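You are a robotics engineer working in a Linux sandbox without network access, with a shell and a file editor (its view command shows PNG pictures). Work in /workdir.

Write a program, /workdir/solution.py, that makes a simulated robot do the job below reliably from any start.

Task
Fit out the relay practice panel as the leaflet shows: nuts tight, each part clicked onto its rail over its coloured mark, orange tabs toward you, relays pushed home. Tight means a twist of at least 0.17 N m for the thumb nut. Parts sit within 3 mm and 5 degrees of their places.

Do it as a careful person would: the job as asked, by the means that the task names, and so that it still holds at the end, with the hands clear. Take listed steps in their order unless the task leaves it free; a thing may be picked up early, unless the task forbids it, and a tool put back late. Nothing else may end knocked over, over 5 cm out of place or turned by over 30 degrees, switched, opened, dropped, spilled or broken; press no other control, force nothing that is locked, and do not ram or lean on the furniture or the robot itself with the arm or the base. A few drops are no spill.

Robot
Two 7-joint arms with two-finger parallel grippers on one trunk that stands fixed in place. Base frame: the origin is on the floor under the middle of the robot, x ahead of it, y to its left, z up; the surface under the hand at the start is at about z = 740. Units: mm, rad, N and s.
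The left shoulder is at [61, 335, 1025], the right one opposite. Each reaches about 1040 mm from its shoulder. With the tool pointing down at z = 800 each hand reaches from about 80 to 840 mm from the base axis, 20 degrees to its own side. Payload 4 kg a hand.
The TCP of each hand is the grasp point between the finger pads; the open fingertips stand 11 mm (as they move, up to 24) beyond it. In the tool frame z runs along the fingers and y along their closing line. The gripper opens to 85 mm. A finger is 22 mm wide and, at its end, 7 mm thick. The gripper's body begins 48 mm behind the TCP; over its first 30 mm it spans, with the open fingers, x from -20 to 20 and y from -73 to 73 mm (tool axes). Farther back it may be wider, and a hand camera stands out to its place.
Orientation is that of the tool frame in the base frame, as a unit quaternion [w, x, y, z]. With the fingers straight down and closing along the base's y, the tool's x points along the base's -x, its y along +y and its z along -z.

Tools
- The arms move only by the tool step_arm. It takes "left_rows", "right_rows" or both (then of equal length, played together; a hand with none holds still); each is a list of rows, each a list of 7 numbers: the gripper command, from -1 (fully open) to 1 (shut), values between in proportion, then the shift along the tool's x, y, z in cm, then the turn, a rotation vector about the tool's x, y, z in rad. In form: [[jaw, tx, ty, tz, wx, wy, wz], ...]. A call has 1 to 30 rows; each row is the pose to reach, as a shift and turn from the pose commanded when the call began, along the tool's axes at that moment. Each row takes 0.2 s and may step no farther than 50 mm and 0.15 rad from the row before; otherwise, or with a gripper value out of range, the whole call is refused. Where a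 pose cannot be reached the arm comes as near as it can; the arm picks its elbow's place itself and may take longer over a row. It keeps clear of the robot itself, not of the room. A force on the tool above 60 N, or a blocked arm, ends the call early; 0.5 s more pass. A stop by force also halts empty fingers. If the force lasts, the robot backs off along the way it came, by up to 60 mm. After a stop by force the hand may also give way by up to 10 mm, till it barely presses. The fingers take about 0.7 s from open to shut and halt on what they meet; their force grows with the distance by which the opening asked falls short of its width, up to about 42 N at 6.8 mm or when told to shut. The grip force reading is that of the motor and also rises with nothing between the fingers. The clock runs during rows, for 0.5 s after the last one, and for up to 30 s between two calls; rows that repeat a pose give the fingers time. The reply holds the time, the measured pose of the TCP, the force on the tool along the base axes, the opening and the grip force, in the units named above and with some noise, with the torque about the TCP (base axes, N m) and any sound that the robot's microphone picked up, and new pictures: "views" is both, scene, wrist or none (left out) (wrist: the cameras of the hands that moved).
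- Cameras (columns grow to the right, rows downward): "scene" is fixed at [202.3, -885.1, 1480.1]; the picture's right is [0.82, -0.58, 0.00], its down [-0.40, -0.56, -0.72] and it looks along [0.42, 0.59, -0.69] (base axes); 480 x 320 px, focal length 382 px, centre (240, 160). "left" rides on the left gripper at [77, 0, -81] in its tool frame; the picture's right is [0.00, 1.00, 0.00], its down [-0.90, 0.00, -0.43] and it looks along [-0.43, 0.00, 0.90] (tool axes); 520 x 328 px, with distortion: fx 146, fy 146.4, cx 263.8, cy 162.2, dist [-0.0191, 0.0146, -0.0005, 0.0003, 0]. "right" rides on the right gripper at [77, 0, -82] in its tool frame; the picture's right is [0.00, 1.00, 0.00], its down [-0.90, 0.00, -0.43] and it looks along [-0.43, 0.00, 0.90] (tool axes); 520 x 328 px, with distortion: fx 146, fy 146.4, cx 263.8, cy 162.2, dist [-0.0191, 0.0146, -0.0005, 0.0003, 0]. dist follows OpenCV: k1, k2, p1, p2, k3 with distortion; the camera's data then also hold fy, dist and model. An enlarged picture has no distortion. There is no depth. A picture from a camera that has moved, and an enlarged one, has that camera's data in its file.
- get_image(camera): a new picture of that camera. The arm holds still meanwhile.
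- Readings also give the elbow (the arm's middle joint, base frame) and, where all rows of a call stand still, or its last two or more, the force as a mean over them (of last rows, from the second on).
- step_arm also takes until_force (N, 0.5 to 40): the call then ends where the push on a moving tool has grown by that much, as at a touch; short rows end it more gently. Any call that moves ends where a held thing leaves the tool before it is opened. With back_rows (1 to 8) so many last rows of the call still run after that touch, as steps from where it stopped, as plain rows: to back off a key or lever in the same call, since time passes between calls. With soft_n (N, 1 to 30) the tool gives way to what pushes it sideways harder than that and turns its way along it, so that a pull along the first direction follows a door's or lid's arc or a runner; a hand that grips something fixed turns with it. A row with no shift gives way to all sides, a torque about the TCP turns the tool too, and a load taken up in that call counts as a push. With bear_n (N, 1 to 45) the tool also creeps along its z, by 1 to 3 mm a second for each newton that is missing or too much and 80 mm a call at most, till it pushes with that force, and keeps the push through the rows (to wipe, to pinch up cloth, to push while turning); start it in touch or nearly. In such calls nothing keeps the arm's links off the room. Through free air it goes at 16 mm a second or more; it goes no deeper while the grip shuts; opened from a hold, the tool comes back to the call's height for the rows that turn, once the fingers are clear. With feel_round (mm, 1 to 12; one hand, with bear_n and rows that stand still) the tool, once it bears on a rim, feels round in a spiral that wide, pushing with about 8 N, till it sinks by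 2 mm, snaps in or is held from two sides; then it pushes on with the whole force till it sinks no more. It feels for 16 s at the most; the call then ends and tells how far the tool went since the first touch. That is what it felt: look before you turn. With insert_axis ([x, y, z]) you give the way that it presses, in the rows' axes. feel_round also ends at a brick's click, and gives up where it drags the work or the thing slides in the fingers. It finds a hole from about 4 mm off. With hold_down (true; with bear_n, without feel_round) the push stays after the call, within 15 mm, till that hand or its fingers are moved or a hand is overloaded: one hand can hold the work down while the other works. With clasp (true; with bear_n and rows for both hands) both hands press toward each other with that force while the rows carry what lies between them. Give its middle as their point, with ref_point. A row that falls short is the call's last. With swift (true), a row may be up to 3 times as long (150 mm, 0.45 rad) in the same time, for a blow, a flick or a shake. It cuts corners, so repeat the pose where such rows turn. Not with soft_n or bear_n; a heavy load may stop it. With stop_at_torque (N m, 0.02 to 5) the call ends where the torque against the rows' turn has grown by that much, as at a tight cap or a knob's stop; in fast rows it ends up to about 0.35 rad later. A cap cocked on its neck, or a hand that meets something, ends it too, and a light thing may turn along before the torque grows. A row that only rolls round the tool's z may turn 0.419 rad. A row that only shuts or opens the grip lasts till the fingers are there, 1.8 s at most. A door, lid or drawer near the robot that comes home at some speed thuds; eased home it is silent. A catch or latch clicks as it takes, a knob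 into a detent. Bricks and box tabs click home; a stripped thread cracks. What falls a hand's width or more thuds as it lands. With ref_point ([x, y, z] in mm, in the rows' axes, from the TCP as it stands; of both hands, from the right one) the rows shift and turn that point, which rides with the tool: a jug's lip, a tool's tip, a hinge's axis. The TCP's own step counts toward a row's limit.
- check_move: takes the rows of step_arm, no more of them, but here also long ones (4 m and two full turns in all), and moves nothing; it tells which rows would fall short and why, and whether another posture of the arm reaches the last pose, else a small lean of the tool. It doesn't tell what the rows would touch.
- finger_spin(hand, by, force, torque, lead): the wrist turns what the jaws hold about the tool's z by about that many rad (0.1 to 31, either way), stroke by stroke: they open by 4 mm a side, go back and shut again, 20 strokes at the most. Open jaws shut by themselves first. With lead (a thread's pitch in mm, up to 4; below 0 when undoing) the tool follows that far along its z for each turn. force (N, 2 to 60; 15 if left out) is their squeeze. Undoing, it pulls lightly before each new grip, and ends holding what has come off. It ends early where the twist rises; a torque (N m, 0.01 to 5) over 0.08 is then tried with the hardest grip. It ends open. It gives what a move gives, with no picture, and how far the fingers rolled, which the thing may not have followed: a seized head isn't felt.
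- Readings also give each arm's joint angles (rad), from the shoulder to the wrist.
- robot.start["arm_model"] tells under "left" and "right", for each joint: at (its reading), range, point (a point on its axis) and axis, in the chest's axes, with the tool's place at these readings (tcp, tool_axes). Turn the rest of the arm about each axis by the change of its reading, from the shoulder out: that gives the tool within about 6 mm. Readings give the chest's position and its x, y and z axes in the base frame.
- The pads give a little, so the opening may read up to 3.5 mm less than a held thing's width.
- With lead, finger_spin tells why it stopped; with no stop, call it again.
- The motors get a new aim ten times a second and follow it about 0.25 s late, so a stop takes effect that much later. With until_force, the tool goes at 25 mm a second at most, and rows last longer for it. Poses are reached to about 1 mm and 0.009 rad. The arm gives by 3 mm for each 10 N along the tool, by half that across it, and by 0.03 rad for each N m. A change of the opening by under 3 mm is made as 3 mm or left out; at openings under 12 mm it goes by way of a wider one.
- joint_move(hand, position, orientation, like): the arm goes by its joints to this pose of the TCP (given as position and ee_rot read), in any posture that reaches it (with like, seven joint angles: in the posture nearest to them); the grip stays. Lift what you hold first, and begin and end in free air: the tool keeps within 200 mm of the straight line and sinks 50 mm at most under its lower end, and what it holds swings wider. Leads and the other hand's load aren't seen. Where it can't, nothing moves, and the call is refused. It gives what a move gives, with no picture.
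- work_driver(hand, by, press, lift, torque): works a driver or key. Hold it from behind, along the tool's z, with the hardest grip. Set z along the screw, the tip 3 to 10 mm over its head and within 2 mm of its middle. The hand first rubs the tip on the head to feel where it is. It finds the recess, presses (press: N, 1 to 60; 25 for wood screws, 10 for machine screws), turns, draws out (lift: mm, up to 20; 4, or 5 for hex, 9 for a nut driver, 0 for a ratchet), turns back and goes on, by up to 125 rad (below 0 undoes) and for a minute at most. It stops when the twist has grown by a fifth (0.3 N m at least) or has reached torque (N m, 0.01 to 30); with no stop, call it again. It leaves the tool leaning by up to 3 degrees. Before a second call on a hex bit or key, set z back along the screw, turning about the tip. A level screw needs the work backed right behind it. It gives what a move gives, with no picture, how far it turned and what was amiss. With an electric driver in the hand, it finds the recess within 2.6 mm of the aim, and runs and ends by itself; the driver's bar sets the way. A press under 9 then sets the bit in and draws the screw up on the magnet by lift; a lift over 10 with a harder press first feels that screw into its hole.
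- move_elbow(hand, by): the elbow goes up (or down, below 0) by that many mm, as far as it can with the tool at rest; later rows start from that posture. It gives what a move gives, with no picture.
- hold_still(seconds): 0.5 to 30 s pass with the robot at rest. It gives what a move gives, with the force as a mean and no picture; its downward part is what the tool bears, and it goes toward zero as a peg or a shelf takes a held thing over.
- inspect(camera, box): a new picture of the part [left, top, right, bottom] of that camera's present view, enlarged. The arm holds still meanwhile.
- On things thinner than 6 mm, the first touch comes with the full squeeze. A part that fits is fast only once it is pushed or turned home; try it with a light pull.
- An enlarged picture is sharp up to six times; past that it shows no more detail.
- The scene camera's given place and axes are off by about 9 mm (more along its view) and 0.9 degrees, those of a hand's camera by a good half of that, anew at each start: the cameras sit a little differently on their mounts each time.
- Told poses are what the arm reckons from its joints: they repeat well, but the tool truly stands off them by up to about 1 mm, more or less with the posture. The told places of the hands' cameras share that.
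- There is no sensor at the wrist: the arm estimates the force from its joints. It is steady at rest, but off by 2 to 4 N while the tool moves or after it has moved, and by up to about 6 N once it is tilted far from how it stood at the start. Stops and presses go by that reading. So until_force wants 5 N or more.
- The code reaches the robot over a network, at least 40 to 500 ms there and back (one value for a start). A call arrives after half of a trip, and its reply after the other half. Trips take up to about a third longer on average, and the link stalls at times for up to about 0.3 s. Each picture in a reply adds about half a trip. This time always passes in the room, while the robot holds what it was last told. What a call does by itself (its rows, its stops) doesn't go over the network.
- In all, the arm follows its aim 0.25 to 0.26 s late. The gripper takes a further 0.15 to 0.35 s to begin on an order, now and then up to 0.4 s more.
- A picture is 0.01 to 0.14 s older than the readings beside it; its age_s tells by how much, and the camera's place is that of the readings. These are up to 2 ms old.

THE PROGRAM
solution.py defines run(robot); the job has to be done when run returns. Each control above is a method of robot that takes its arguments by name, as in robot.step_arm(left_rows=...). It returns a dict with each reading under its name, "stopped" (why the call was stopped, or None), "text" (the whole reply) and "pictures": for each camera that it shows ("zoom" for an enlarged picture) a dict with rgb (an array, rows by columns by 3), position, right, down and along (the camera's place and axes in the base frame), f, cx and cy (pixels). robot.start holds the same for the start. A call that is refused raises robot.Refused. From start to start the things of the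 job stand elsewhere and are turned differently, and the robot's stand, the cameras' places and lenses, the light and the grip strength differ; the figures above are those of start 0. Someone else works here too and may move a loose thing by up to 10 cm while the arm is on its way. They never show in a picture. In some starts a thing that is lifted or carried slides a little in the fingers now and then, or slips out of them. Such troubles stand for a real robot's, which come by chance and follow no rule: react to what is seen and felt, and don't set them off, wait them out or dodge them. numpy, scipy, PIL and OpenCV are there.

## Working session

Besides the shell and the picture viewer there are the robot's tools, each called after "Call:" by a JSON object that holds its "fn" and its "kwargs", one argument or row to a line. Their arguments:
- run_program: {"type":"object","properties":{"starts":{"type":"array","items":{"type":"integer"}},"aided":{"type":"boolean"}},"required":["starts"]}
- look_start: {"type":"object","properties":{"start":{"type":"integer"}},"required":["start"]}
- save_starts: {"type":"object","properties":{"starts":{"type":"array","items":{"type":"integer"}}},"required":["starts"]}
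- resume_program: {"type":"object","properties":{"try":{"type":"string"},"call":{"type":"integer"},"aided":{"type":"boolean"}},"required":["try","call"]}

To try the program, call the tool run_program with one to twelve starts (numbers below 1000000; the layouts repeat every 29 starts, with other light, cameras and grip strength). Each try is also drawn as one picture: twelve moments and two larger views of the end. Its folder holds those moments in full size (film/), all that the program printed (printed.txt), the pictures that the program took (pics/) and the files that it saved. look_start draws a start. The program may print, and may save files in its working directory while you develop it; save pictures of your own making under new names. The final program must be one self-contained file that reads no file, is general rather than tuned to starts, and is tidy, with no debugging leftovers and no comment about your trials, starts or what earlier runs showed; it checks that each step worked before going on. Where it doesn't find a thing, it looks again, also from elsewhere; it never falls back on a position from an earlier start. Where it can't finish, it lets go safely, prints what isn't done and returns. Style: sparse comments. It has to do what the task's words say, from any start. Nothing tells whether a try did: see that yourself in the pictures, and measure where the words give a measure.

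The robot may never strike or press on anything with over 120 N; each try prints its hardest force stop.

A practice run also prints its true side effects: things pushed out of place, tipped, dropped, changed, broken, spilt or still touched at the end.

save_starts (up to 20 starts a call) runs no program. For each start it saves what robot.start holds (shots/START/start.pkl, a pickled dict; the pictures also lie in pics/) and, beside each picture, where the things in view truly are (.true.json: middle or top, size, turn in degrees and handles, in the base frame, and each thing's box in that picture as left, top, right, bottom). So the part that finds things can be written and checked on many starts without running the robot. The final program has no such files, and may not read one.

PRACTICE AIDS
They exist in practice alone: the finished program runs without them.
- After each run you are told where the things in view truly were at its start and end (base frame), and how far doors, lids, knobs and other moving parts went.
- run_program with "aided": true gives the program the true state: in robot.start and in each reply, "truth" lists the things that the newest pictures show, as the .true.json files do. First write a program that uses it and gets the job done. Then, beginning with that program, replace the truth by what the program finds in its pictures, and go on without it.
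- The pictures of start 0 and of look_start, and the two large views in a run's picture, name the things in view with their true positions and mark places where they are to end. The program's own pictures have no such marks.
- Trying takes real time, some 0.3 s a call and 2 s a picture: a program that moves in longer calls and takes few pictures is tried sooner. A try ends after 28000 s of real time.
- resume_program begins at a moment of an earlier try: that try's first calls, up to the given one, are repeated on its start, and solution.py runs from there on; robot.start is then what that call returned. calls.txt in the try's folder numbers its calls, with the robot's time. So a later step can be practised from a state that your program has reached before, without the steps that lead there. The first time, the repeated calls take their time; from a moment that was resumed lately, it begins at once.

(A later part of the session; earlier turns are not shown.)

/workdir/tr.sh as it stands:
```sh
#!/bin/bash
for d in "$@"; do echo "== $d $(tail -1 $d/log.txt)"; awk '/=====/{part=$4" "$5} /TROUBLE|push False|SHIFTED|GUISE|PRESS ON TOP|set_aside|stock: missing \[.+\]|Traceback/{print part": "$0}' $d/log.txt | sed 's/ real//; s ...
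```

Call:
{"fn": "run_program", "kwargs": {
  "starts": [60,69,49,43,37,32],
  "aided": true
}}

```text
start 60: the program ran to its end; ended at 1805 s after 972 calls; force stops 0; side effects: none; picture: runs/034_start60/film.png
truly, at the start (base frame, mm): perforated plate middle [572.0, 91.0, 760.0], turned 83.0 degrees; mounting rail middle [525.0, 290.0, 760.0], turned 0.0 degrees; mounting rail middle [525.0, 360.0, 760.0], turned 0.0 degrees; thumb nut middle [406.0, 204.0, 749.0], turned -56.0 degrees; thumb nut middle [448.0, 590.0, 749.0], turned 161.0 degrees; thumb nut middle [502.0, 472.0, 749.0], turned -159.0 degrees; thumb nut middle [610.0, 489.0, 749.0], turned -69.0 degrees; wide black relay base middle [398.0, -367.0, 754.0], turned -97.0 degrees; narrow black relay base middle [400.0, 75.0, 751.0], turned -131.0 degrees; grey relay base middle [480.0, -252.0, 754.0], turned -2.0 degrees; blue relay base middle [427.0, -143.0, 751.0], turned -21.0 degrees; circuit breaker middle [672.0, 424.0, 778.0], turned -118.0 degrees; earth bar middle [419.0, 517.0, 748.0], turned -87.0 degrees; grey terminal block middle [625.0, -232.0, 746.0], turned -16.0 degrees; blue terminal block middle [703.0, -265.0, 746.0], turned -31.0 degrees; red terminal block middle [811.0, -172.0, 746.0], turned -169.0 degrees
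truly, at the end (base frame, mm): perforated plate middle [571.0, 96.0, 760.0], turned 82.0 degrees; mounting rail middle [618.0, 89.0, 767.0], turned 82.0 degrees; mounting rail middle [524.0, 101.0, 767.0], turned 82.0 degrees; thumb nut middle [539.0, 209.0, 779.0], turned -163.0 degrees; thumb nut middle [632.0, 196.0, 779.0], turned -90.0 degrees; thumb nut middle [603.0, -18.0, 779.0], turned -47.0 degrees; thumb nut middle [510.0, -5.0, 779.0], turned 104.0 degrees; wide black relay base middle [398.0, -367.0, 754.0], turned -97.0 degrees; narrow black relay base middle [400.0, 75.0, 751.0], turned -131.0 degrees; grey relay base middle [480.0, -252.0, 754.0], turned -2.0 degrees; blue relay base middle [427.0, -143.0, 751.0], turned -21.0 degrees; circuit breaker middle [672.0, 424.0, 778.0], turned -118.0 degrees; earth bar middle [419.0, 517.0, 748.0], turned -87.0 degrees; grey terminal block middle [625.0, -232.0, 746.0], turned -16.0 degrees; blue terminal block middle [703.0, -265.0, 746.0], turned -31.0 degrees; red terminal block middle [811.0, -172.0, 746.0], turned -169.0 degrees
Stopped: test over. Not done: fit the circuit breaker; fit the earth bar; fit the red block; fit the grey block; fit the grey block; fit the blue block; fit the narrow black base; fit the blue base; fit the wide black base; fit the grey base; fit the clear relay; fit the clear relay; fit the amber relay; fit the timer; turn the orange tabs toward the robot

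start 69: the program ran to its end; ended at 2038 s after 1203 calls; force stops 0; side effects: none; picture: runs/034_start69/film.png
truly, at the start (base frame, mm): perforated plate middle [599.0, -8.0, 760.0], turned -10.0 degrees; mounting rail middle [562.0, 204.0, 760.0], turned 5.0 degrees; mounting rail middle [556.0, 274.0, 760.0], turned 5.0 degrees; thumb nut middle [566.0, 414.0, 749.0], turned -141.0 degrees; thumb nut middle [486.0, 510.0, 749.0], turned 103.0 degrees; thumb nut middle [403.0, 275.0, 749.0], turned 104.0 degrees; thumb nut middle [399.0, 123.0, 749.0], turned 111.0 degrees; wide black relay base middle [464.0, -382.0, 754.0], turned 30.0 degrees; narrow black relay base middle [404.0, -118.0, 751.0], turned 15.0 degrees; grey relay base middle [478.0, -486.0, 754.0], turned -154.0 degrees; blue relay base middle [396.0, -436.0, 751.0], turned -4.0 degrees; circuit breaker middle [708.0, 334.0, 778.0], turned -79.0 degrees; earth bar middle [483.0, 430.0, 748.0], turned -149.0 degrees; grey terminal block middle [680.0, -335.0, 746.0], turned -125.0 degrees; blue terminal block middle [681.0, -497.0, 746.0], turned -160.0 degrees; red terminal block middle [814.0, -242.0, 746.0], turned 1.0 degrees
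truly, at the end (base frame, mm): perforated plate middle [607.0, -7.0, 760.0], turned -63.0 degrees; mounting rail middle [565.0, -29.0, 767.0], turned -63.0 degrees; mounting rail middle [649.0, 14.0, 767.0], turned -63.0 degrees; thumb nut middle [600.0, 110.0, 779.0], turned 97.0 degrees; thumb nut middle [697.0, -83.0, 779.0], turned 156.0 degrees; thumb nut middle [516.0, 68.0, 779.0], turned 51.0 degrees; thumb nut middle [613.0, -125.0, 779.0], turned -131.0 degrees; wide black relay base middle [464.0, -382.0, 754.0], turned 30.0 degrees; narrow black relay base middle [404.0, -118.0, 751.0], turned 15.0 degrees; grey relay base middle [478.0, -486.0, 754.0], turned -154.0 degrees; blue relay base middle [396.0, -436.0, 751.0], turned -4.0 degrees; circuit breaker middle [708.0, 334.0, 778.0], turned -79.0 degrees; earth bar middle [483.0, 430.0, 748.0], turned -149.0 degrees; grey terminal block middle [680.0, -335.0, 746.0], turned -125.0 degrees; blue terminal block middle [681.0, -497.0, 746.0], turned -160.0 degrees; red terminal block middle [814.0, -242.0, 746.0], turned 1.0 degrees
Stopped: test over. Not done: fit the circuit breaker; fit the earth bar; fit the red block; fit the grey block; fit the grey block; fit the blue block; fit the narrow black base; fit the blue base; fit the wide black base; fit the grey base; fit the clear relay; fit the clear relay; fit the amber relay; fit the timer; turn the orange tabs toward the robot

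start 49: the program ran to its end; ended at 1938 s after 1125 calls; force stops 0; side effects: none; picture: runs/034_start49/film.png
truly, at the start (base frame, mm): perforated plate middle [669.0, -40.0, 760.0], turned 89.0 degrees; mounting rail middle [623.0, 143.0, 760.0], turned -3.0 degrees; mounting rail middle [627.0, 213.0, 760.0], turned -3.0 degrees; thumb nut middle [502.0, 376.0, 749.0], turned 22.0 degrees; thumb nut middle [818.0, 307.0, 749.0], turned 42.0 degrees; thumb nut middle [678.0, 408.0, 749.0], turned 96.0 degrees; thumb nut middle [477.0, 279.0, 749.0], turned 83.0 degrees; wide black relay base middle [660.0, -571.0, 754.0], turned -123.0 degrees; narrow black relay base middle [495.0, 1.0, 751.0], turned -144.0 degrees; grey relay base middle [508.0, -309.0, 754.0], turned 78.0 degrees; blue relay base middle [769.0, -550.0, 751.0], turned -17.0 degrees; circuit breaker middle [717.0, 300.0, 778.0], turned -115.0 degrees; earth bar middle [582.0, 321.0, 748.0], turned 161.0 degrees; grey terminal block middle [500.0, -415.0, 746.0], turned -166.0 degrees; blue terminal block middle [738.0, -303.0, 746.0], turned -173.0 degrees; red terminal block middle [821.0, -400.0, 746.0], turned 133.0 degrees
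truly, at the end (base frame, mm): perforated plate middle [656.0, -41.0, 760.0], turned 94.0 degrees; mounting rail middle [608.0, -45.0, 767.0], turned 94.0 degrees; mounting rail middle [703.0, -39.0, 767.0], turned -86.0 degrees; thumb nut middle [601.0, 63.0, 779.0], turned -169.0 degrees; thumb nut middle [711.0, -146.0, 779.0], turned -111.0 degrees; thumb nut middle [695.0, 70.0, 779.0], turned -151.0 degrees; thumb nut middle [617.0, -153.0, 779.0], turned 61.0 degrees; wide black relay base middle [660.0, -571.0, 754.0], turned -123.0 degrees; narrow black relay base middle [486.0, 3.0, 751.0], turned -149.0 degrees; grey relay base middle [508.0, -309.0, 754.0], turned 78.0 degrees; blue relay base middle [769.0, -550.0, 751.0], turned -17.0 degrees; circuit breaker middle [717.0, 300.0, 778.0], turned -115.0 degrees; earth bar middle [582.0, 321.0, 748.0], turned 161.0 degrees; grey terminal block middle [500.0, -415.0, 746.0], turned -166.0 degrees; blue terminal block middle [738.0, -303.0, 746.0], turned -173.0 degrees; red terminal block middle [821.0, -400.0, 746.0], turned 133.0 degrees
Stopped: test over. Not done: fit the circuit breaker; fit the earth bar; fit the red block; fit the grey block; fit the grey block; fit the blue block; fit the narrow black base; fit the blue base; fit the wide black base; fit the grey base; fit the clear relay; fit the clear relay; fit the amber relay; fit the timer; turn the orange tabs toward the robot

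start 43: the program ran to its end; ended at 1844 s after 946 calls; force stops 0; side effects: none; picture: runs/034_start43/film.png
truly, at the start (base frame, mm): perforated plate middle [471.0, -6.0, 760.0], turned -68.0 degrees; mounting rail middle [468.0, 212.0, 760.0], turned 0.0 degrees; mounting rail middle [468.0, 282.0, 760.0], turned 0.0 degrees; thumb nut middle [326.0, 405.0, 749.0], turned 101.0 degrees; thumb nut middle [531.0, 461.0, 749.0], turned 51.0 degrees; thumb nut middle [320.0, 204.0, 749.0], turned 174.0 degrees; thumb nut middle [377.0, 437.0, 749.0], turned -158.0 degrees; wide black relay base middle [360.0, -312.0, 754.0], turned -106.0 degrees; narrow black relay base middle [377.0, -480.0, 751.0], turned -174.0 degrees; grey relay base middle [296.0, -416.0, 754.0], turned 0.0 degrees; blue relay base middle [415.0, -219.0, 751.0], turned 13.0 degrees; circuit breaker middle [487.0, 361.0, 778.0], turned -101.0 degrees; earth bar middle [699.0, 300.0, 748.0], turned -137.0 degrees; grey terminal block middle [552.0, -340.0, 746.0], turned -173.0 degrees; blue terminal block middle [558.0, -412.0, 746.0], turned 83.0 degrees; red terminal block middle [648.0, -473.0, 746.0], turned 76.0 degrees
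truly, at the end (base frame, mm): perforated plate middle [471.0, -6.0, 760.0], turned -68.0 degrees; mounting rail middle [513.0, 12.0, 767.0], turned 112.0 degrees; mounting rail middle [427.0, -24.0, 767.0], turned 112.0 degrees; thumb nut middle [474.0, 112.0, 779.0], turned -44.0 degrees; thumb nut middle [554.0, -89.0, 779.0], turned 91.0 degrees; thumb nut middle [387.0, 77.0, 779.0], turned 134.0 degrees; thumb nut middle [467.0, -124.0, 779.0], turned 134.0 degrees; wide black relay base middle [360.0, -312.0, 754.0], turned -106.0 degrees; narrow black relay base middle [377.0, -480.0, 751.0], turned -174.0 degrees; grey relay base middle [296.0, -416.0, 754.0], turned 0.0 degrees; blue relay base middle [415.0, -219.0, 751.0], turned 13.0 degrees; circuit breaker middle [487.0, 361.0, 778.0], turned -101.0 degrees; earth bar middle [699.0, 300.0, 748.0], turned -137.0 degrees; grey terminal block middle [552.0, -340.0, 746.0], turned -173.0 degrees; blue terminal block middle [558.0, -412.0, 746.0], turned 83.0 degrees; red terminal block middle [648.0, -473.0, 746.0], turned 76.0 degrees
Stopped: test over. Not done: fit the circuit breaker; fit the earth bar; fit the red block; fit the grey block; fit the grey block; fit the blue block; fit the narrow black base; fit the blue base; fit the wide black base; fit the grey base; fit the clear relay; fit the clear relay; fit the amber relay; fit the timer; turn the orange tabs toward the robot

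start 37: the program ran to its end; ended at 1712 s after 1086 calls; force stops 0; side effects: none; picture: runs/034_start37/film.png
truly, at the start (base frame, mm): perforated plate middle [447.0, -76.0, 760.0], turned -178.0 degrees; mounting rail middle [471.0, 114.0, 760.0], turned 21.0 degrees; mounting rail middle [445.0, 179.0, 760.0], turned 21.0 degrees; thumb nut middle [420.0, 375.0, 749.0], turned 78.0 degrees; thumb nut middle [468.0, 372.0, 749.0], turned 171.0 degrees; thumb nut middle [294.0, 186.0, 749.0], turned 59.0 degrees; thumb nut middle [484.0, 438.0, 749.0], turned -97.0 degrees; wide black relay base middle [339.0, -506.0, 754.0], turned 86.0 degrees; narrow black relay base middle [593.0, -478.0, 751.0], turned -4.0 degrees; grey relay base middle [352.0, -237.0, 754.0], turned -116.0 degrees; blue relay base middle [415.0, -376.0, 751.0], turned 158.0 degrees; circuit breaker middle [449.0, 276.0, 778.0], turned -91.0 degrees; earth bar middle [671.0, 203.0, 748.0], turned 113.0 degrees; grey terminal block middle [625.0, -146.0, 746.0], turned 99.0 degrees; blue terminal block middle [331.0, -348.0, 746.0], turned -51.0 degrees; red terminal block middle [661.0, -539.0, 746.0], turned -176.0 degrees
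truly, at the end (base frame, mm): perforated plate middle [448.0, -76.0, 760.0], turned -178.0 degrees; mounting rail middle [447.0, -28.0, 767.0], turned -178.0 degrees; mounting rail middle [449.0, -124.0, 767.0], turned -178.0 degrees; thumb nut middle [554.0, -26.0, 779.0], turned -136.0 degrees; thumb nut middle [342.0, -127.0, 779.0], turned -22.0 degrees; thumb nut middle [558.0, -120.0, 779.0], turned -81.0 degrees; thumb nut middle [338.0, -33.0, 779.0], turned 159.0 degrees; wide black relay base middle [339.0, -506.0, 754.0], turned 86.0 degrees; narrow black relay base middle [593.0, -478.0, 751.0], turned -4.0 degrees; grey relay base middle [352.0, -237.0, 754.0], turned -116.0 degrees; blue relay base middle [415.0, -376.0, 751.0], turned 158.0 degrees; circuit breaker middle [449.0, 276.0, 778.0], turned -91.0 degrees; earth bar middle [671.0, 203.0, 748.0], turned 113.0 degrees; grey terminal block middle [625.0, -146.0, 746.0], turned 99.0 degrees; blue terminal block middle [331.0, -348.0, 746.0], turned -51.0 degrees; red terminal block middle [661.0, -539.0, 746.0], turned -176.0 degrees
Stopped: test over. Not done: fit the circuit breaker; fit the earth bar; fit the red block; fit the grey block; fit the grey block; fit the blue block; fit the narrow black base; fit the blue base; fit the wide black base; fit the grey base; fit the clear relay; fit the clear relay; fit the amber relay; fit the timer; turn the orange tabs toward the robot

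start 32: the program ran to its end; ended at 2194 s after 1274 calls; force stops 0; side effects: none; picture: runs/034_start32/film.png
truly, at the start (base frame, mm): perforated plate middle [505.0, -6.0, 760.0], turned -94.0 degrees; mounting rail middle [492.0, 203.0, 760.0], turned -9.0 degrees; mounting rail middle [503.0, 272.0, 760.0], turned -9.0 degrees; thumb nut middle [334.0, 420.0, 749.0], turned -169.0 degrees; thumb nut middle [317.0, 522.0, 749.0], turned 29.0 degrees; thumb nut middle [352.0, 277.0, 749.0], turned -157.0 degrees; thumb nut middle [504.0, 432.0, 749.0], turned 41.0 degrees; wide black relay base middle [346.0, -129.0, 754.0], turned -15.0 degrees; narrow black relay base middle [568.0, -202.0, 751.0], turned 108.0 degrees; grey relay base middle [388.0, -468.0, 754.0], turned 149.0 degrees; blue relay base middle [420.0, -224.0, 751.0], turned -176.0 degrees; circuit breaker middle [534.0, 350.0, 778.0], turned -88.0 degrees; earth bar middle [598.0, 410.0, 748.0], turned -92.0 degrees; grey terminal block middle [635.0, -186.0, 746.0], turned -29.0 degrees; blue terminal block middle [552.0, -475.0, 746.0], turned 11.0 degrees; red terminal block middle [395.0, -331.0, 746.0], turned -14.0 degrees
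truly, at the end (base frame, mm): perforated plate middle [505.0, -7.0, 760.0], turned -94.0 degrees; mounting rail middle [458.0, -4.0, 767.0], turned -95.0 degrees; mounting rail middle [552.0, -10.0, 767.0], turned 86.0 degrees; thumb nut middle [560.0, 97.0, 779.0], turned -90.0 degrees; thumb nut middle [466.0, 104.0, 779.0], turned 62.0 degrees; thumb nut middle [450.0, -111.0, 779.0], turned 19.0 degrees; thumb nut middle [544.0, -118.0, 779.0], turned 153.0 degrees; wide black relay base middle [346.0, -129.0, 754.0], turned -15.0 degrees; narrow black relay base middle [568.0, -202.0, 751.0], turned 108.0 degrees; grey relay base middle [388.0, -468.0, 754.0], turned 149.0 degrees; blue relay base middle [420.0, -224.0, 751.0], turned -176.0 degrees; circuit breaker middle [534.0, 350.0, 778.0], turned -88.0 degrees; earth bar middle [598.0, 410.0, 748.0], turned -92.0 degrees; grey terminal block middle [635.0, -186.0, 746.0], turned -29.0 degrees; blue terminal block middle [552.0, -475.0, 746.0], turned 11.0 degrees; red terminal block middle [395.0, -331.0, 746.0], turned -14.0 degrees
Stopped: test over. Not done: fit the circuit breaker; fit the earth bar; fit the red block; fit the grey block; fit the grey block; fit the blue block; fit the narrow black base; fit the blue base; fit the wide black base; fit the grey base; fit the clear relay; fit the clear relay; fit the amber relay; fit the timer; turn the orange tabs toward the robot
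```

```bash
cd /workdir && ls && cat mk.sh && wc -l src/*.py && (test -d src_v8 || cp -r src src_v8) && ./tr.sh runs/034* | head -80
```

```text
__pycache__
cal0.pkl
cl.py
dry.py
e.py
ed.py
g1.py
g10.py
g11.py
g12.py
g13.py
g14.py
g15.py
g16.py
g17.py
g18.py
g19.py
g2.py
g20.py
g21.py
g22.py
g3.py
g4.py
g5.py
g6.py
g7.py
g8.py
g9.py
h1.py
h10.py
h11.py
h12.py
h13.py
h2.py
h3.py
h4.py
h5.py
h6.py
h7.py
h8.py
h9.py
i1.py
i2.py
i3.py
i4.py
i5.py
i6.py
i7.py
i8.py
j1.py
j2.py
j3.py
j4.py
j5.py
j6.py
j7.py
j8.py
k1.py
k2.py
k3.py
k4.py
k5.py
k6.py
last.py
lg.sh
m1.py
m2.py
m3.py
m4.py
m5.py
m6.py
m7.py
mk.sh
n1.py
n10.py
n11.py
n2.py
n3.py
n4.py
n5.py
n6.py
n7.py
n8.py
n9.py
nl.sh
off.py
pics
runs
seq.py
sheet.py
shots
solution.py
solution_v6_clean.py.bak
src
src_v1
src_v2
src_v3
src_v4
src_v5
src_v6
src_v7
start0
tr.py
tr.sh
v
#!/bin/bash
cd /workdir; cat src/[a-h]_*.py "$@" > solution.py; python3 -m py_compile solution.py
   101 src/a_geom.py
   219 src/b_shapes.py
   345 src/c_vision.py
   219 src/d_arm.py
   214 src/d_kinds.py
    60 src/dev.py
    30 src/e1.py
   251 src/e_survey.py
   259 src/f_bench.py
   195 src/g_plan.py
   420 src/h_work.py
    38 src/kin.py
    89 src/t_base.py
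    26 src/t_collect.py
    31 src/t_drop.py
    25 src/t_e1.py
    32 src/t_e2.py
    20 src/t_e3.py
     9 src/t_e4.py
    32 src/t_e5.py
    40 src/t_e6.py
   131 src/t_log.py
    34 src/t_nuts.py
     6 src/t_run.py
     6 src/t_s1.py
    17 src/t_torque.py
  2849 total
== runs/034_start32 1274  2194 end real 2515 cpu 365 MB 266
rail: 165 244 TROUBLE the left arm stopped: stopped in row 8 (left hand): the held thing left the tool; the commanded pose is now the measured one @ advance fetch pick li
rail: 229 346 SHIFTED False
rail: 255 398 TROUBLE the fingers did not shut on the part as they should @ advance hand_over take
rail: 270 428 TROUBLE the fingers did not shut on the part as they should @ advance hand_over take
rail: 284 452 TROUBLE the fingers did not shut on the part as they should @ advance hand_over take
rail: 300 483 TROUBLE the fingers did not shut on the part as they should @ advance hand_over take
rail: 314 508 TROUBLE the fingers did not shut on the part as they should @ advance hand_over take
rail: 319 514 set_aside
rail: 333 544 TROUBLE something has been moved @ advance fetch pick
thumb nut: 385 625 stock: missing ['thumb nut']
thumb nut: 403 670 TROUBLE the fingers did not shut on the part as they should @ advance fetch pick take
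thumb nut: 412 683 stock: missing ['thumb nut', 'grey block']
thumb nut: 492 784 set_aside
thumb nut: 524 849 stock: missing ['thumb nut']
== runs/034_start37 1086  1712 end real 2009 cpu 257 MB 264
thumb nut: 228 352 stock: missing ['thumb nut']
thumb nut: 272 436 stock: missing ['thumb nut']
thumb nut: 294 479 TROUBLE the left arm stopped: stopped in row 5 (left hand): the held thing left the tool; the commanded pose is now the measured one @ advance fetch pi
thumb nut: 304 496 stock: missing ['thumb nut']
thumb nut: 350 591 stock: missing ['thumb nut']
thumb nut: 406 677 stock: missing ['thumb nut']
thumb nut: 417 696 TROUBLE something has been moved @ advance fetch pick
thumb nut: 425 710 stock: missing ['thumb nut']
thumb nut: 488 769 TROUBLE something has been moved @ advance fetch pick
thumb nut: 497 782 stock: missing ['thumb nut']
thumb nut: 560 842 TROUBLE something has been moved @ advance fetch pick
thumb nut: 569 855 stock: missing ['thumb nut']
thumb nut: 644 931 SHIFTED False
thumb nut: 644 931 set_aside
== runs/034_start43  946  1844 end real 2190 cpu 268 MB 264
thumb nut: 225 369 stock: missing ['thumb nut']
thumb nut: 246 413 set_aside
thumb nut: 278 483 stock: missing ['thumb nut']
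thumb nut: 312 555 set_aside
thumb nut: 346 637 stock: missing ['thumb nut']
thumb nut: 415 779 stock: missing ['thumb nut']
thumb nut: 436 815 SHIFTED False
thumb nut: 476 906 stock: missing ['thumb nut']
thumb nut: 641 1223 stock: missing ['thumb nut']
thumb nut: 687 1319 stock: missing ['thumb nut']
thumb nut: 727 1393 stock: missing ['thumb nut']
thumb nut: 749 1438 set_aside
thumb nut: 826 1601 stock: missing ['thumb nut']
thumb nut: 894 1743 stock: missing ['thumb nut']
== runs/034_start49 1125  1938 end real 2271 cpu 304 MB 265
rail: 177 262 TROUBLE the part has slipped out @ advance seat check_load
rail: 187 278 stock: missing ['rail']
thumb nut: 283 439 stock: missing ['thumb nut']
thumb nut: 337 501 stock: missing ['thumb nut']
thumb nut: 341 511 stock: missing ['thumb nut']
thumb nut: 364 554 stock: missing ['thumb nut']
thumb nut: 422 618 stock: missing ['thumb nut']
thumb nut: 437 656 TROUBLE the part is stuck @ advance fetch pick
thumb nut: 444 667 stock: missing ['thumb nut']
thumb nut: 540 842 stock: missing ['thumb nut']
thumb nut: 560 886 TROUBLE the right arm stopped: stopped in row 5 (right hand): the held thing left the tool; the commanded pose is now the measured one @ advance fetch 
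thumb nut: 569 901 stock: missing ['thumb nut']
thumb nut: 612 986 stock: missing ['thumb nut']
thumb nut: 634 1028 TROUBLE the right arm stopped: stopped in row 7 (right hand): the held thing left the tool; the commanded pose is now the measured one @ advance hand_
== runs/034_start60  972  1804 end real 2090 cpu 292 MB 264
rail: 199 328 TROUBLE the left arm stopped: stopped in row 9 (left hand): the held thing left the tool; the commanded pose is now the measured one @ advance seat travel m
rail: 211 343 stock: missing ['rail']
thumb nut: 292 504 stock: missing ['thumb nut']
thumb nut: 339 601 stock: missing ['thumb nut']
thumb nut: 384 674 TROUBLE the left arm stopped: stopped in row 4 (left hand): the held thing left the tool; the commanded pose is now the measured one @ advance travel m
thumb nut: 414 726 stock: missing ['thumb nut']
thumb nut: 433 767 set_aside
thumb nut: 467 832 stock: missing ['thumb nut']
thumb nut: 485 868 SHIFTED False
thumb nut: 514 905 TROUBLE the part does not go home @ advance seat
thumb nut: 517 909 set_aside
thumb nut: 590 1040 stock: missing ['thumb nut']
thumb nut: 633 1131 stock: missing ['thumb nut']
thumb nut: 669 1206 TROUBLE the left arm stopped: stopped in row 15 (left hand): the held thing left the tool; the commanded pose is now the measured one @ advance travel
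== runs/034_start69 1203  2038 end real 2453 cpu 412 MB 264
thumb nut: 246 352 stock: missing ['thumb nut']
thumb nut: 264 376 SHIFTED False
thumb nut: 274 398 stock: missing ['thumb nut']
thumb nut: 293 428 SHIFTED False
```

```bash
cd /workdir && ./mk.sh && wc -l solution.py && awk 'length>120' solution.py | wc -l; python3 -m pyflakes solution.py 2>&1 | head; cat src/a_geom.py src/d_arm.py
```

```text
2223 solution.py
0
python3.13: No module named pyflakes
"""Fits out the relay practice panel. Lengths in mm, poses as 4x4 matrices in the base frame."""
import collections
import contextlib
import copy
import dataclasses
import functools
import itertools

import cv2
import numpy as np
from scipy import ndimage
from scipy.optimize import least_squares
from scipy.spatial import ConvexHull, cKDTree
from scipy.spatial.transform import Rotation

PI = np.pi
X, Y, Z = np.eye(3)


class Trouble(Exception):
    """A step did not work."""


class Lost(Exception):
    """A part is nowhere to be found."""


# ---------------------------------------------------------------- geometry

def rotation(vector):
    return cv2.Rodrigues(np.array(vector, float))[0]


def rotvec(matrix):
    return Rotation.from_matrix(matrix).as_rotvec()


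def pose(position=(0, 0, 0), axes=np.eye(3)):
    out = np.eye(4)
    out[:3, :3], out[:3, 3] = axes, position
    return out


def shift(x=0.0, y=0.0, z=0.0):
    return pose((x, y, z))


def turn(x=0.0, y=0.0, z=0.0):
    return pose(axes=rotation((x, y, z)))


def nudge(six):
    return pose(six[:3], rotation(six[3:]))


def inv(frame):
    return pose(-frame[:3, :3].T @ frame[:3, 3], frame[:3, :3].T)


def apply(frame, points):
    return np.asarray(points, float) @ frame[:3, :3].T + frame[:3, 3]


def offset(a, b):
    """Shift and rotation vector that lead from a to b, in a's axes."""
    step = inv(a) @ b
    return np.r_[step[:3, 3], rotvec(step[:3, :3])]


def apart(a, b):
    six = offset(a, b)
    return np.linalg.norm(six[:3]), np.linalg.norm(six[3:])


def heading(frame):
    return np.arctan2(frame[1, 0], frame[0, 0])


def wrap(angle):
    return (angle + PI) % (2 * PI) - PI


def mix(a, b, share):
    return a + (b - a) * share


def unit(vectors):
    return vectors / (np.linalg.norm(vectors, axis=-1, keepdims=True) + 1e-9)


def box(x0, x1, y0, y1, z0, z1):
    return np.array(list(itertools.product((x0, x1), (y0, y1), (z0, z1))), float)


def ring(radius, z, x=0.0, y=0.0, n=24):
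    angles = np.arange(n) * 2 * PI / n
    return np.c_[x + radius * np.cos(angles), y + radius * np.sin(angles), np.full(n, z)]


def rectangle(x, y, half_x, half_y, z):
    return [(x + a * half_x, y + b * half_y, z) for a, b in ((-1, -1), (1, -1), (1, 1), (-1, 1))]


# ---------------------------------------------------------------- arms

DOWN = turn(y=PI)
OPEN = 85.0


def floats(values):
    return [float(v) for v in values]


class Chain:
    """Kinematics of one arm."""

    def __init__(self, start, name):
        model = start["arm_model"][name]
        chest = pose(start["chest position"], np.array(start["chest axes"]).T)
        self.zero = np.array(model["at"])
        self.low, self.high = np.array(model["range"]).T
        self.points = apply(chest, model["point"])
        self.axes = unit(np.array(model["axis"]) @ chest[:3, :3].T)
        self.tool = chest @ pose(model["tcp"], np.array(model["tool_axes"]).T)
        self.shoulder = self.points[1]
        self.wrist = apply(inv(self.tool), self.points[5])
        self.shortest, self.longest = 260, np.linalg.norm(np.diff(self.points[1::2], axis=0), axis=1).sum() - 12

    def forward(self, joints):
        frame, points, axes = np.eye(4), np.zeros((7, 3)), np.zeros((7, 3))
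        for i, (point, axis) in enumerate(zip(self.points, self.axes)):
            points[i], axes[i] = frame[:3, :3] @ point + frame[:3, 3], frame[:3, :3] @ axis
            frame[:3, :3] = frame[:3, :3] @ rotation(axis * (joints[i] - self.zero[i]))
            frame[:3, 3] = points[i] - frame[:3, :3] @ point
        return frame @ self.tool, points, axes

    def stretch(self, target):
        return np.linalg.norm(apply(target, self.wrist) - self.shoulder)

    def spans(self, target):
        return self.shortest < self.stretch(target) < self.longest

    def drawn_in(self, target):
        """A tool pose, shifted just enough to lie within the arm's span."""
        stretch = self.stretch(target)
        outward = unit(apply(target, self.wrist) - self.shoulder)
        return pose(outward * (np.clip(stretch, self.shortest, self.longest) - stretch)) @ target

    def descend(self, target, joints, elbow):
        joints = np.array(joints, float)
        for _ in range(40):
            tool, points, axes = self.forward(joints)
            miss = np.r_[(target - tool)[:3, 3] / 400, rotvec(target[:3, :3] @ tool[:3, :3].T), elbow - joints[2]]
            if abs(miss).max() < 1e-3:
                return wrap(joints)
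            slope = np.vstack([np.cross(axes, tool[:3, 3] - points).T / 400, axes.T, np.eye(7)[2]])
            step = np.linalg.solve(slope.T @ slope + 1e-3 * np.eye(7), slope.T @ miss)
            joints += step * min(1, 0.6 / (abs(step[:6]).max() + 1e-9))
            joints[3] = max(joints[3], 0.15)
        return None

    def solve(self, target):
        """Joint angles for a tool pose with the elbow up and room at every joint, or None."""
        if not self.spans(target):
            return None
        for elbow in (-0.5, -0.9, -0.1, -1.3, 0.3):
            joints = self.descend(target, (0, 0.7, elbow, 1.4, 0.3, 1.1, 0), elbow)
            if joints is None:
                continue
            flipped = wrap(joints * (1, 1, 1, 1, 1, -1, 1) + (0, 0, 0, 0, PI, 0, PI))
            joints = flipped if joints[5] < 0 else joints
            room = np.minimum(joints - self.low, self.high - joints)
            if (room > (0.15, 0.15, 0.15, 0.08, 0.2, 0.08, 0.15)).all() and joints[5] > 0.25 and joints[1] < 1.45:
                return joints
        return None


class Arm:
    """One arm with its gripper and camera."""

    def __init__(self, robot, name):
        self.robot, self.name = robot, name
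        self.side = 1 if name == "left" else -1
        self.chain = Chain(robot.start, name)
        self.read(robot.start)
        self.aim = self.tool
        self.asked = OPEN
        self.lens = robot.start["pictures"][name]
        self.mount = inv(self.tool) @ told_pose(self.lens)
        self.mount_error = np.eye(4)
        self.wood = np.zeros(3)
        self.home = shift(400, self.side * 450, 1030) @ turn(z=self.side * 1.5) @ DOWN
        self.load = self.grip = None
        self.clicked = False

    @property
    def held(self):
        return self.tool @ inv(self.grip.tool)

    def bodies(self, tool):
        """The hand at a pose, with what it holds."""
        held = [(self.load.shape, tool @ inv(self.grip.tool))] if self.load else []
        return hand(max(self.gap, self.asked), tool) + held

    def reaches(self, tool):
        return self.side * tool[1, 3] > -260 and self.chain.solve(tool) is not None

    def eased(self, tool, pivot=None):
        """A tool pose, leant just enough to lie within the arm's length."""
        pivot = tool[:3, 3] if pivot is None else pivot
        axis = unit(np.cross(pivot - self.chain.shoulder, Z))
        leant = (pose(pivot, rotation(axis * lean)) @ pose(-pivot) @ tool for lean in np.arange(0, 1, 0.02))
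        return next(filter(self.chain.spans, leant), tool)

    def route(self, target, joints, curve, detour):
        """Rows to a target, turning as the joints would. curve: 0 is a straight line, 1 the joints' own arc."""
        ends = ((self.joints, self.aim), (joints, target))
        errors = [offset(self.chain.forward(angles)[0], tool) for angles, tool in ends]
        rows = [self.aim, self.aim]
        for k in np.linspace(0, 1, 241):
            turned = self.chain.forward(mix(self.joints, joints, k))[0] @ nudge(mix(*errors, k))
            place = mix(mix(self.aim, target, k), turned, curve)[:3, 3] + min(1, 5 * k, 5 - 5 * k) * np.array(detour)
            row = self.chain.drawn_in(pose(place, turned[:3, :3]))
            if (np.array(apart(rows[-2], row)) < (46, 0.14)).all():
                rows.pop()
            rows.append(row)
        return rows[1:]

    def read(self, reply):
        w, x, y, z = reply[self.name + "_ee_rot"]
        self.tool = pose(reply[self.name + "_position"], Rotation.from_quat([x, y, z, w]).as_matrix())
        self.joints = np.array(reply[self.name + "_joint angles"])
        self.force = np.array(reply[self.name + "_wrist_force"])
        self.gap = reply[self.name + "_finger_gap"]

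    def call(self, control, **arguments):
        try:
            reply = getattr(self.robot, control)(**arguments)
        except self.robot.Refused as refusal:
            raise Trouble(f"{control} was refused: {refusal}") from refusal
        if self.name + "_position" in reply:
            self.read(reply)
        self.clicked |= any(sound in reply["text"] for sound in ("snap", "click"))
        return reply

    def rest(self, seconds=0.5):
        return self.call("hold_still", seconds=seconds)

    def play(self, poses, **options):
        jaw = 1 - 2 * self.asked / OPEN
        for first in range(0, len(poses), 30):
            batch = poses[first:first + 30]
            rows = [floats([jaw, *offset(self.aim, p) / (10, 10, 10, 1, 1, 1)]) for p in batch]
            reply = self.call("step_arm", **{self.name + "_rows": rows}, **options)
            short = "out of reach" in reply["text"]
            self.aim = self.tool if reply["stopped"] or short else batch[-1]
            if short and apart(self.tool, batch[-1])[0] > 3 and not reply["stopped"]:
                raise Trouble(f"the {self.name} arm fell short")
            if reply["stopped"]:
                break
        return reply

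    def move(self, poses):
        """Plays rows that should meet nothing."""
        reply = self.play(poses)
        if reply["stopped"]:
            raise Trouble(f"the {self.name} arm stopped: {reply['stopped']}")
        return reply

    def line(self, target, speed):
        six = offset(self.aim, target)
        n = int(max(np.linalg.norm(six[:3]) / (0.2 * speed), np.linalg.norm(six[3:]) / 0.12)) + 1
        return [self.aim @ nudge(six * (k + 1) / n) for k in range(n)]

    def glide(self, target, speed=100.0):
        return self.move(self.line(target, speed))

    def feel(self, target, force=9.0):
        """Creeps toward a pose, aiming off by as much as the arm now lags; tells whether it touched something."""
        return bool(self.play(self.line(target @ inv(self.tool) @ self.aim, 20), until_force=force)["stopped"])

    def approach(self, *targets):
        """Creeps through poses where nothing should be touched."""
        for target in targets:
            if self.feel(target) and apart(self.tool, target)[0] > 2:
                raise Trouble(f"the {self.name} hand met something")

    def rise(self, by):
        return self.move([self.eased(row) for row in self.line(shift(z=by) @ self.aim, 90)])

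    def swing(self, target):
        x, y, z, w = Rotation.from_matrix(target[:3, :3]).as_quat()
        reply = self.call("joint_move", hand=self.name, position=floats(target[:3, 3]),
                          orientation=floats((w, x, y, z)), like=floats(self.chain.solve(target)))
        self.aim = self.tool if reply["stopped"] else target
        return reply

    def set_gap(self, gap):
        self.asked = float(np.clip(gap, 0, OPEN))
        return self.play([self.aim] * 2)

    def look(self, point, radius, blockers=()):
        """An enlarged picture that shows radius mm around a point."""
        local = apply(inv(self.tool @ self.mount @ self.mount_error), point)
        depth = max(local[2], 30)
        size = np.array(self.lens["rgb"].shape[1::-1])
        high = np.clip(self.lens["f"] * radius * np.linalg.norm(local) / depth ** 2, size[1] / 12, size[1] / 2.1)
        half = size / size[1] * high
        middle = np.clip(self.lens["f"] * local[:2] / depth + (self.lens["cx"], self.lens["cy"]), half, size - half)
        reply = self.call("inspect", camera=self.name, box=floats([*(middle - half), *(middle + half)]))
        picture = reply["pictures"]["zoom"]
        told = told_pose(picture)
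        self.tool = told @ inv(self.mount)
        return View(picture, told @ self.mount_error, self.tool, [*hand(self.gap, self.tool)[:2], *blockers], self.wood)

    def viewpoint(self, point, distance, yaw, lean=0.0):
        """The tool pose, leaning forward by lean, that sees a point well clear of the fingers."""
        axes = turn(z=self.side * yaw) @ turn(y=-lean) @ DOWN
        sight = distance * np.array([0, -np.sin(0.3), np.cos(0.3)])
        return self.eased(pose(point - apply(axes @ self.mount, sight)) @ axes, np.array(point, float))
```

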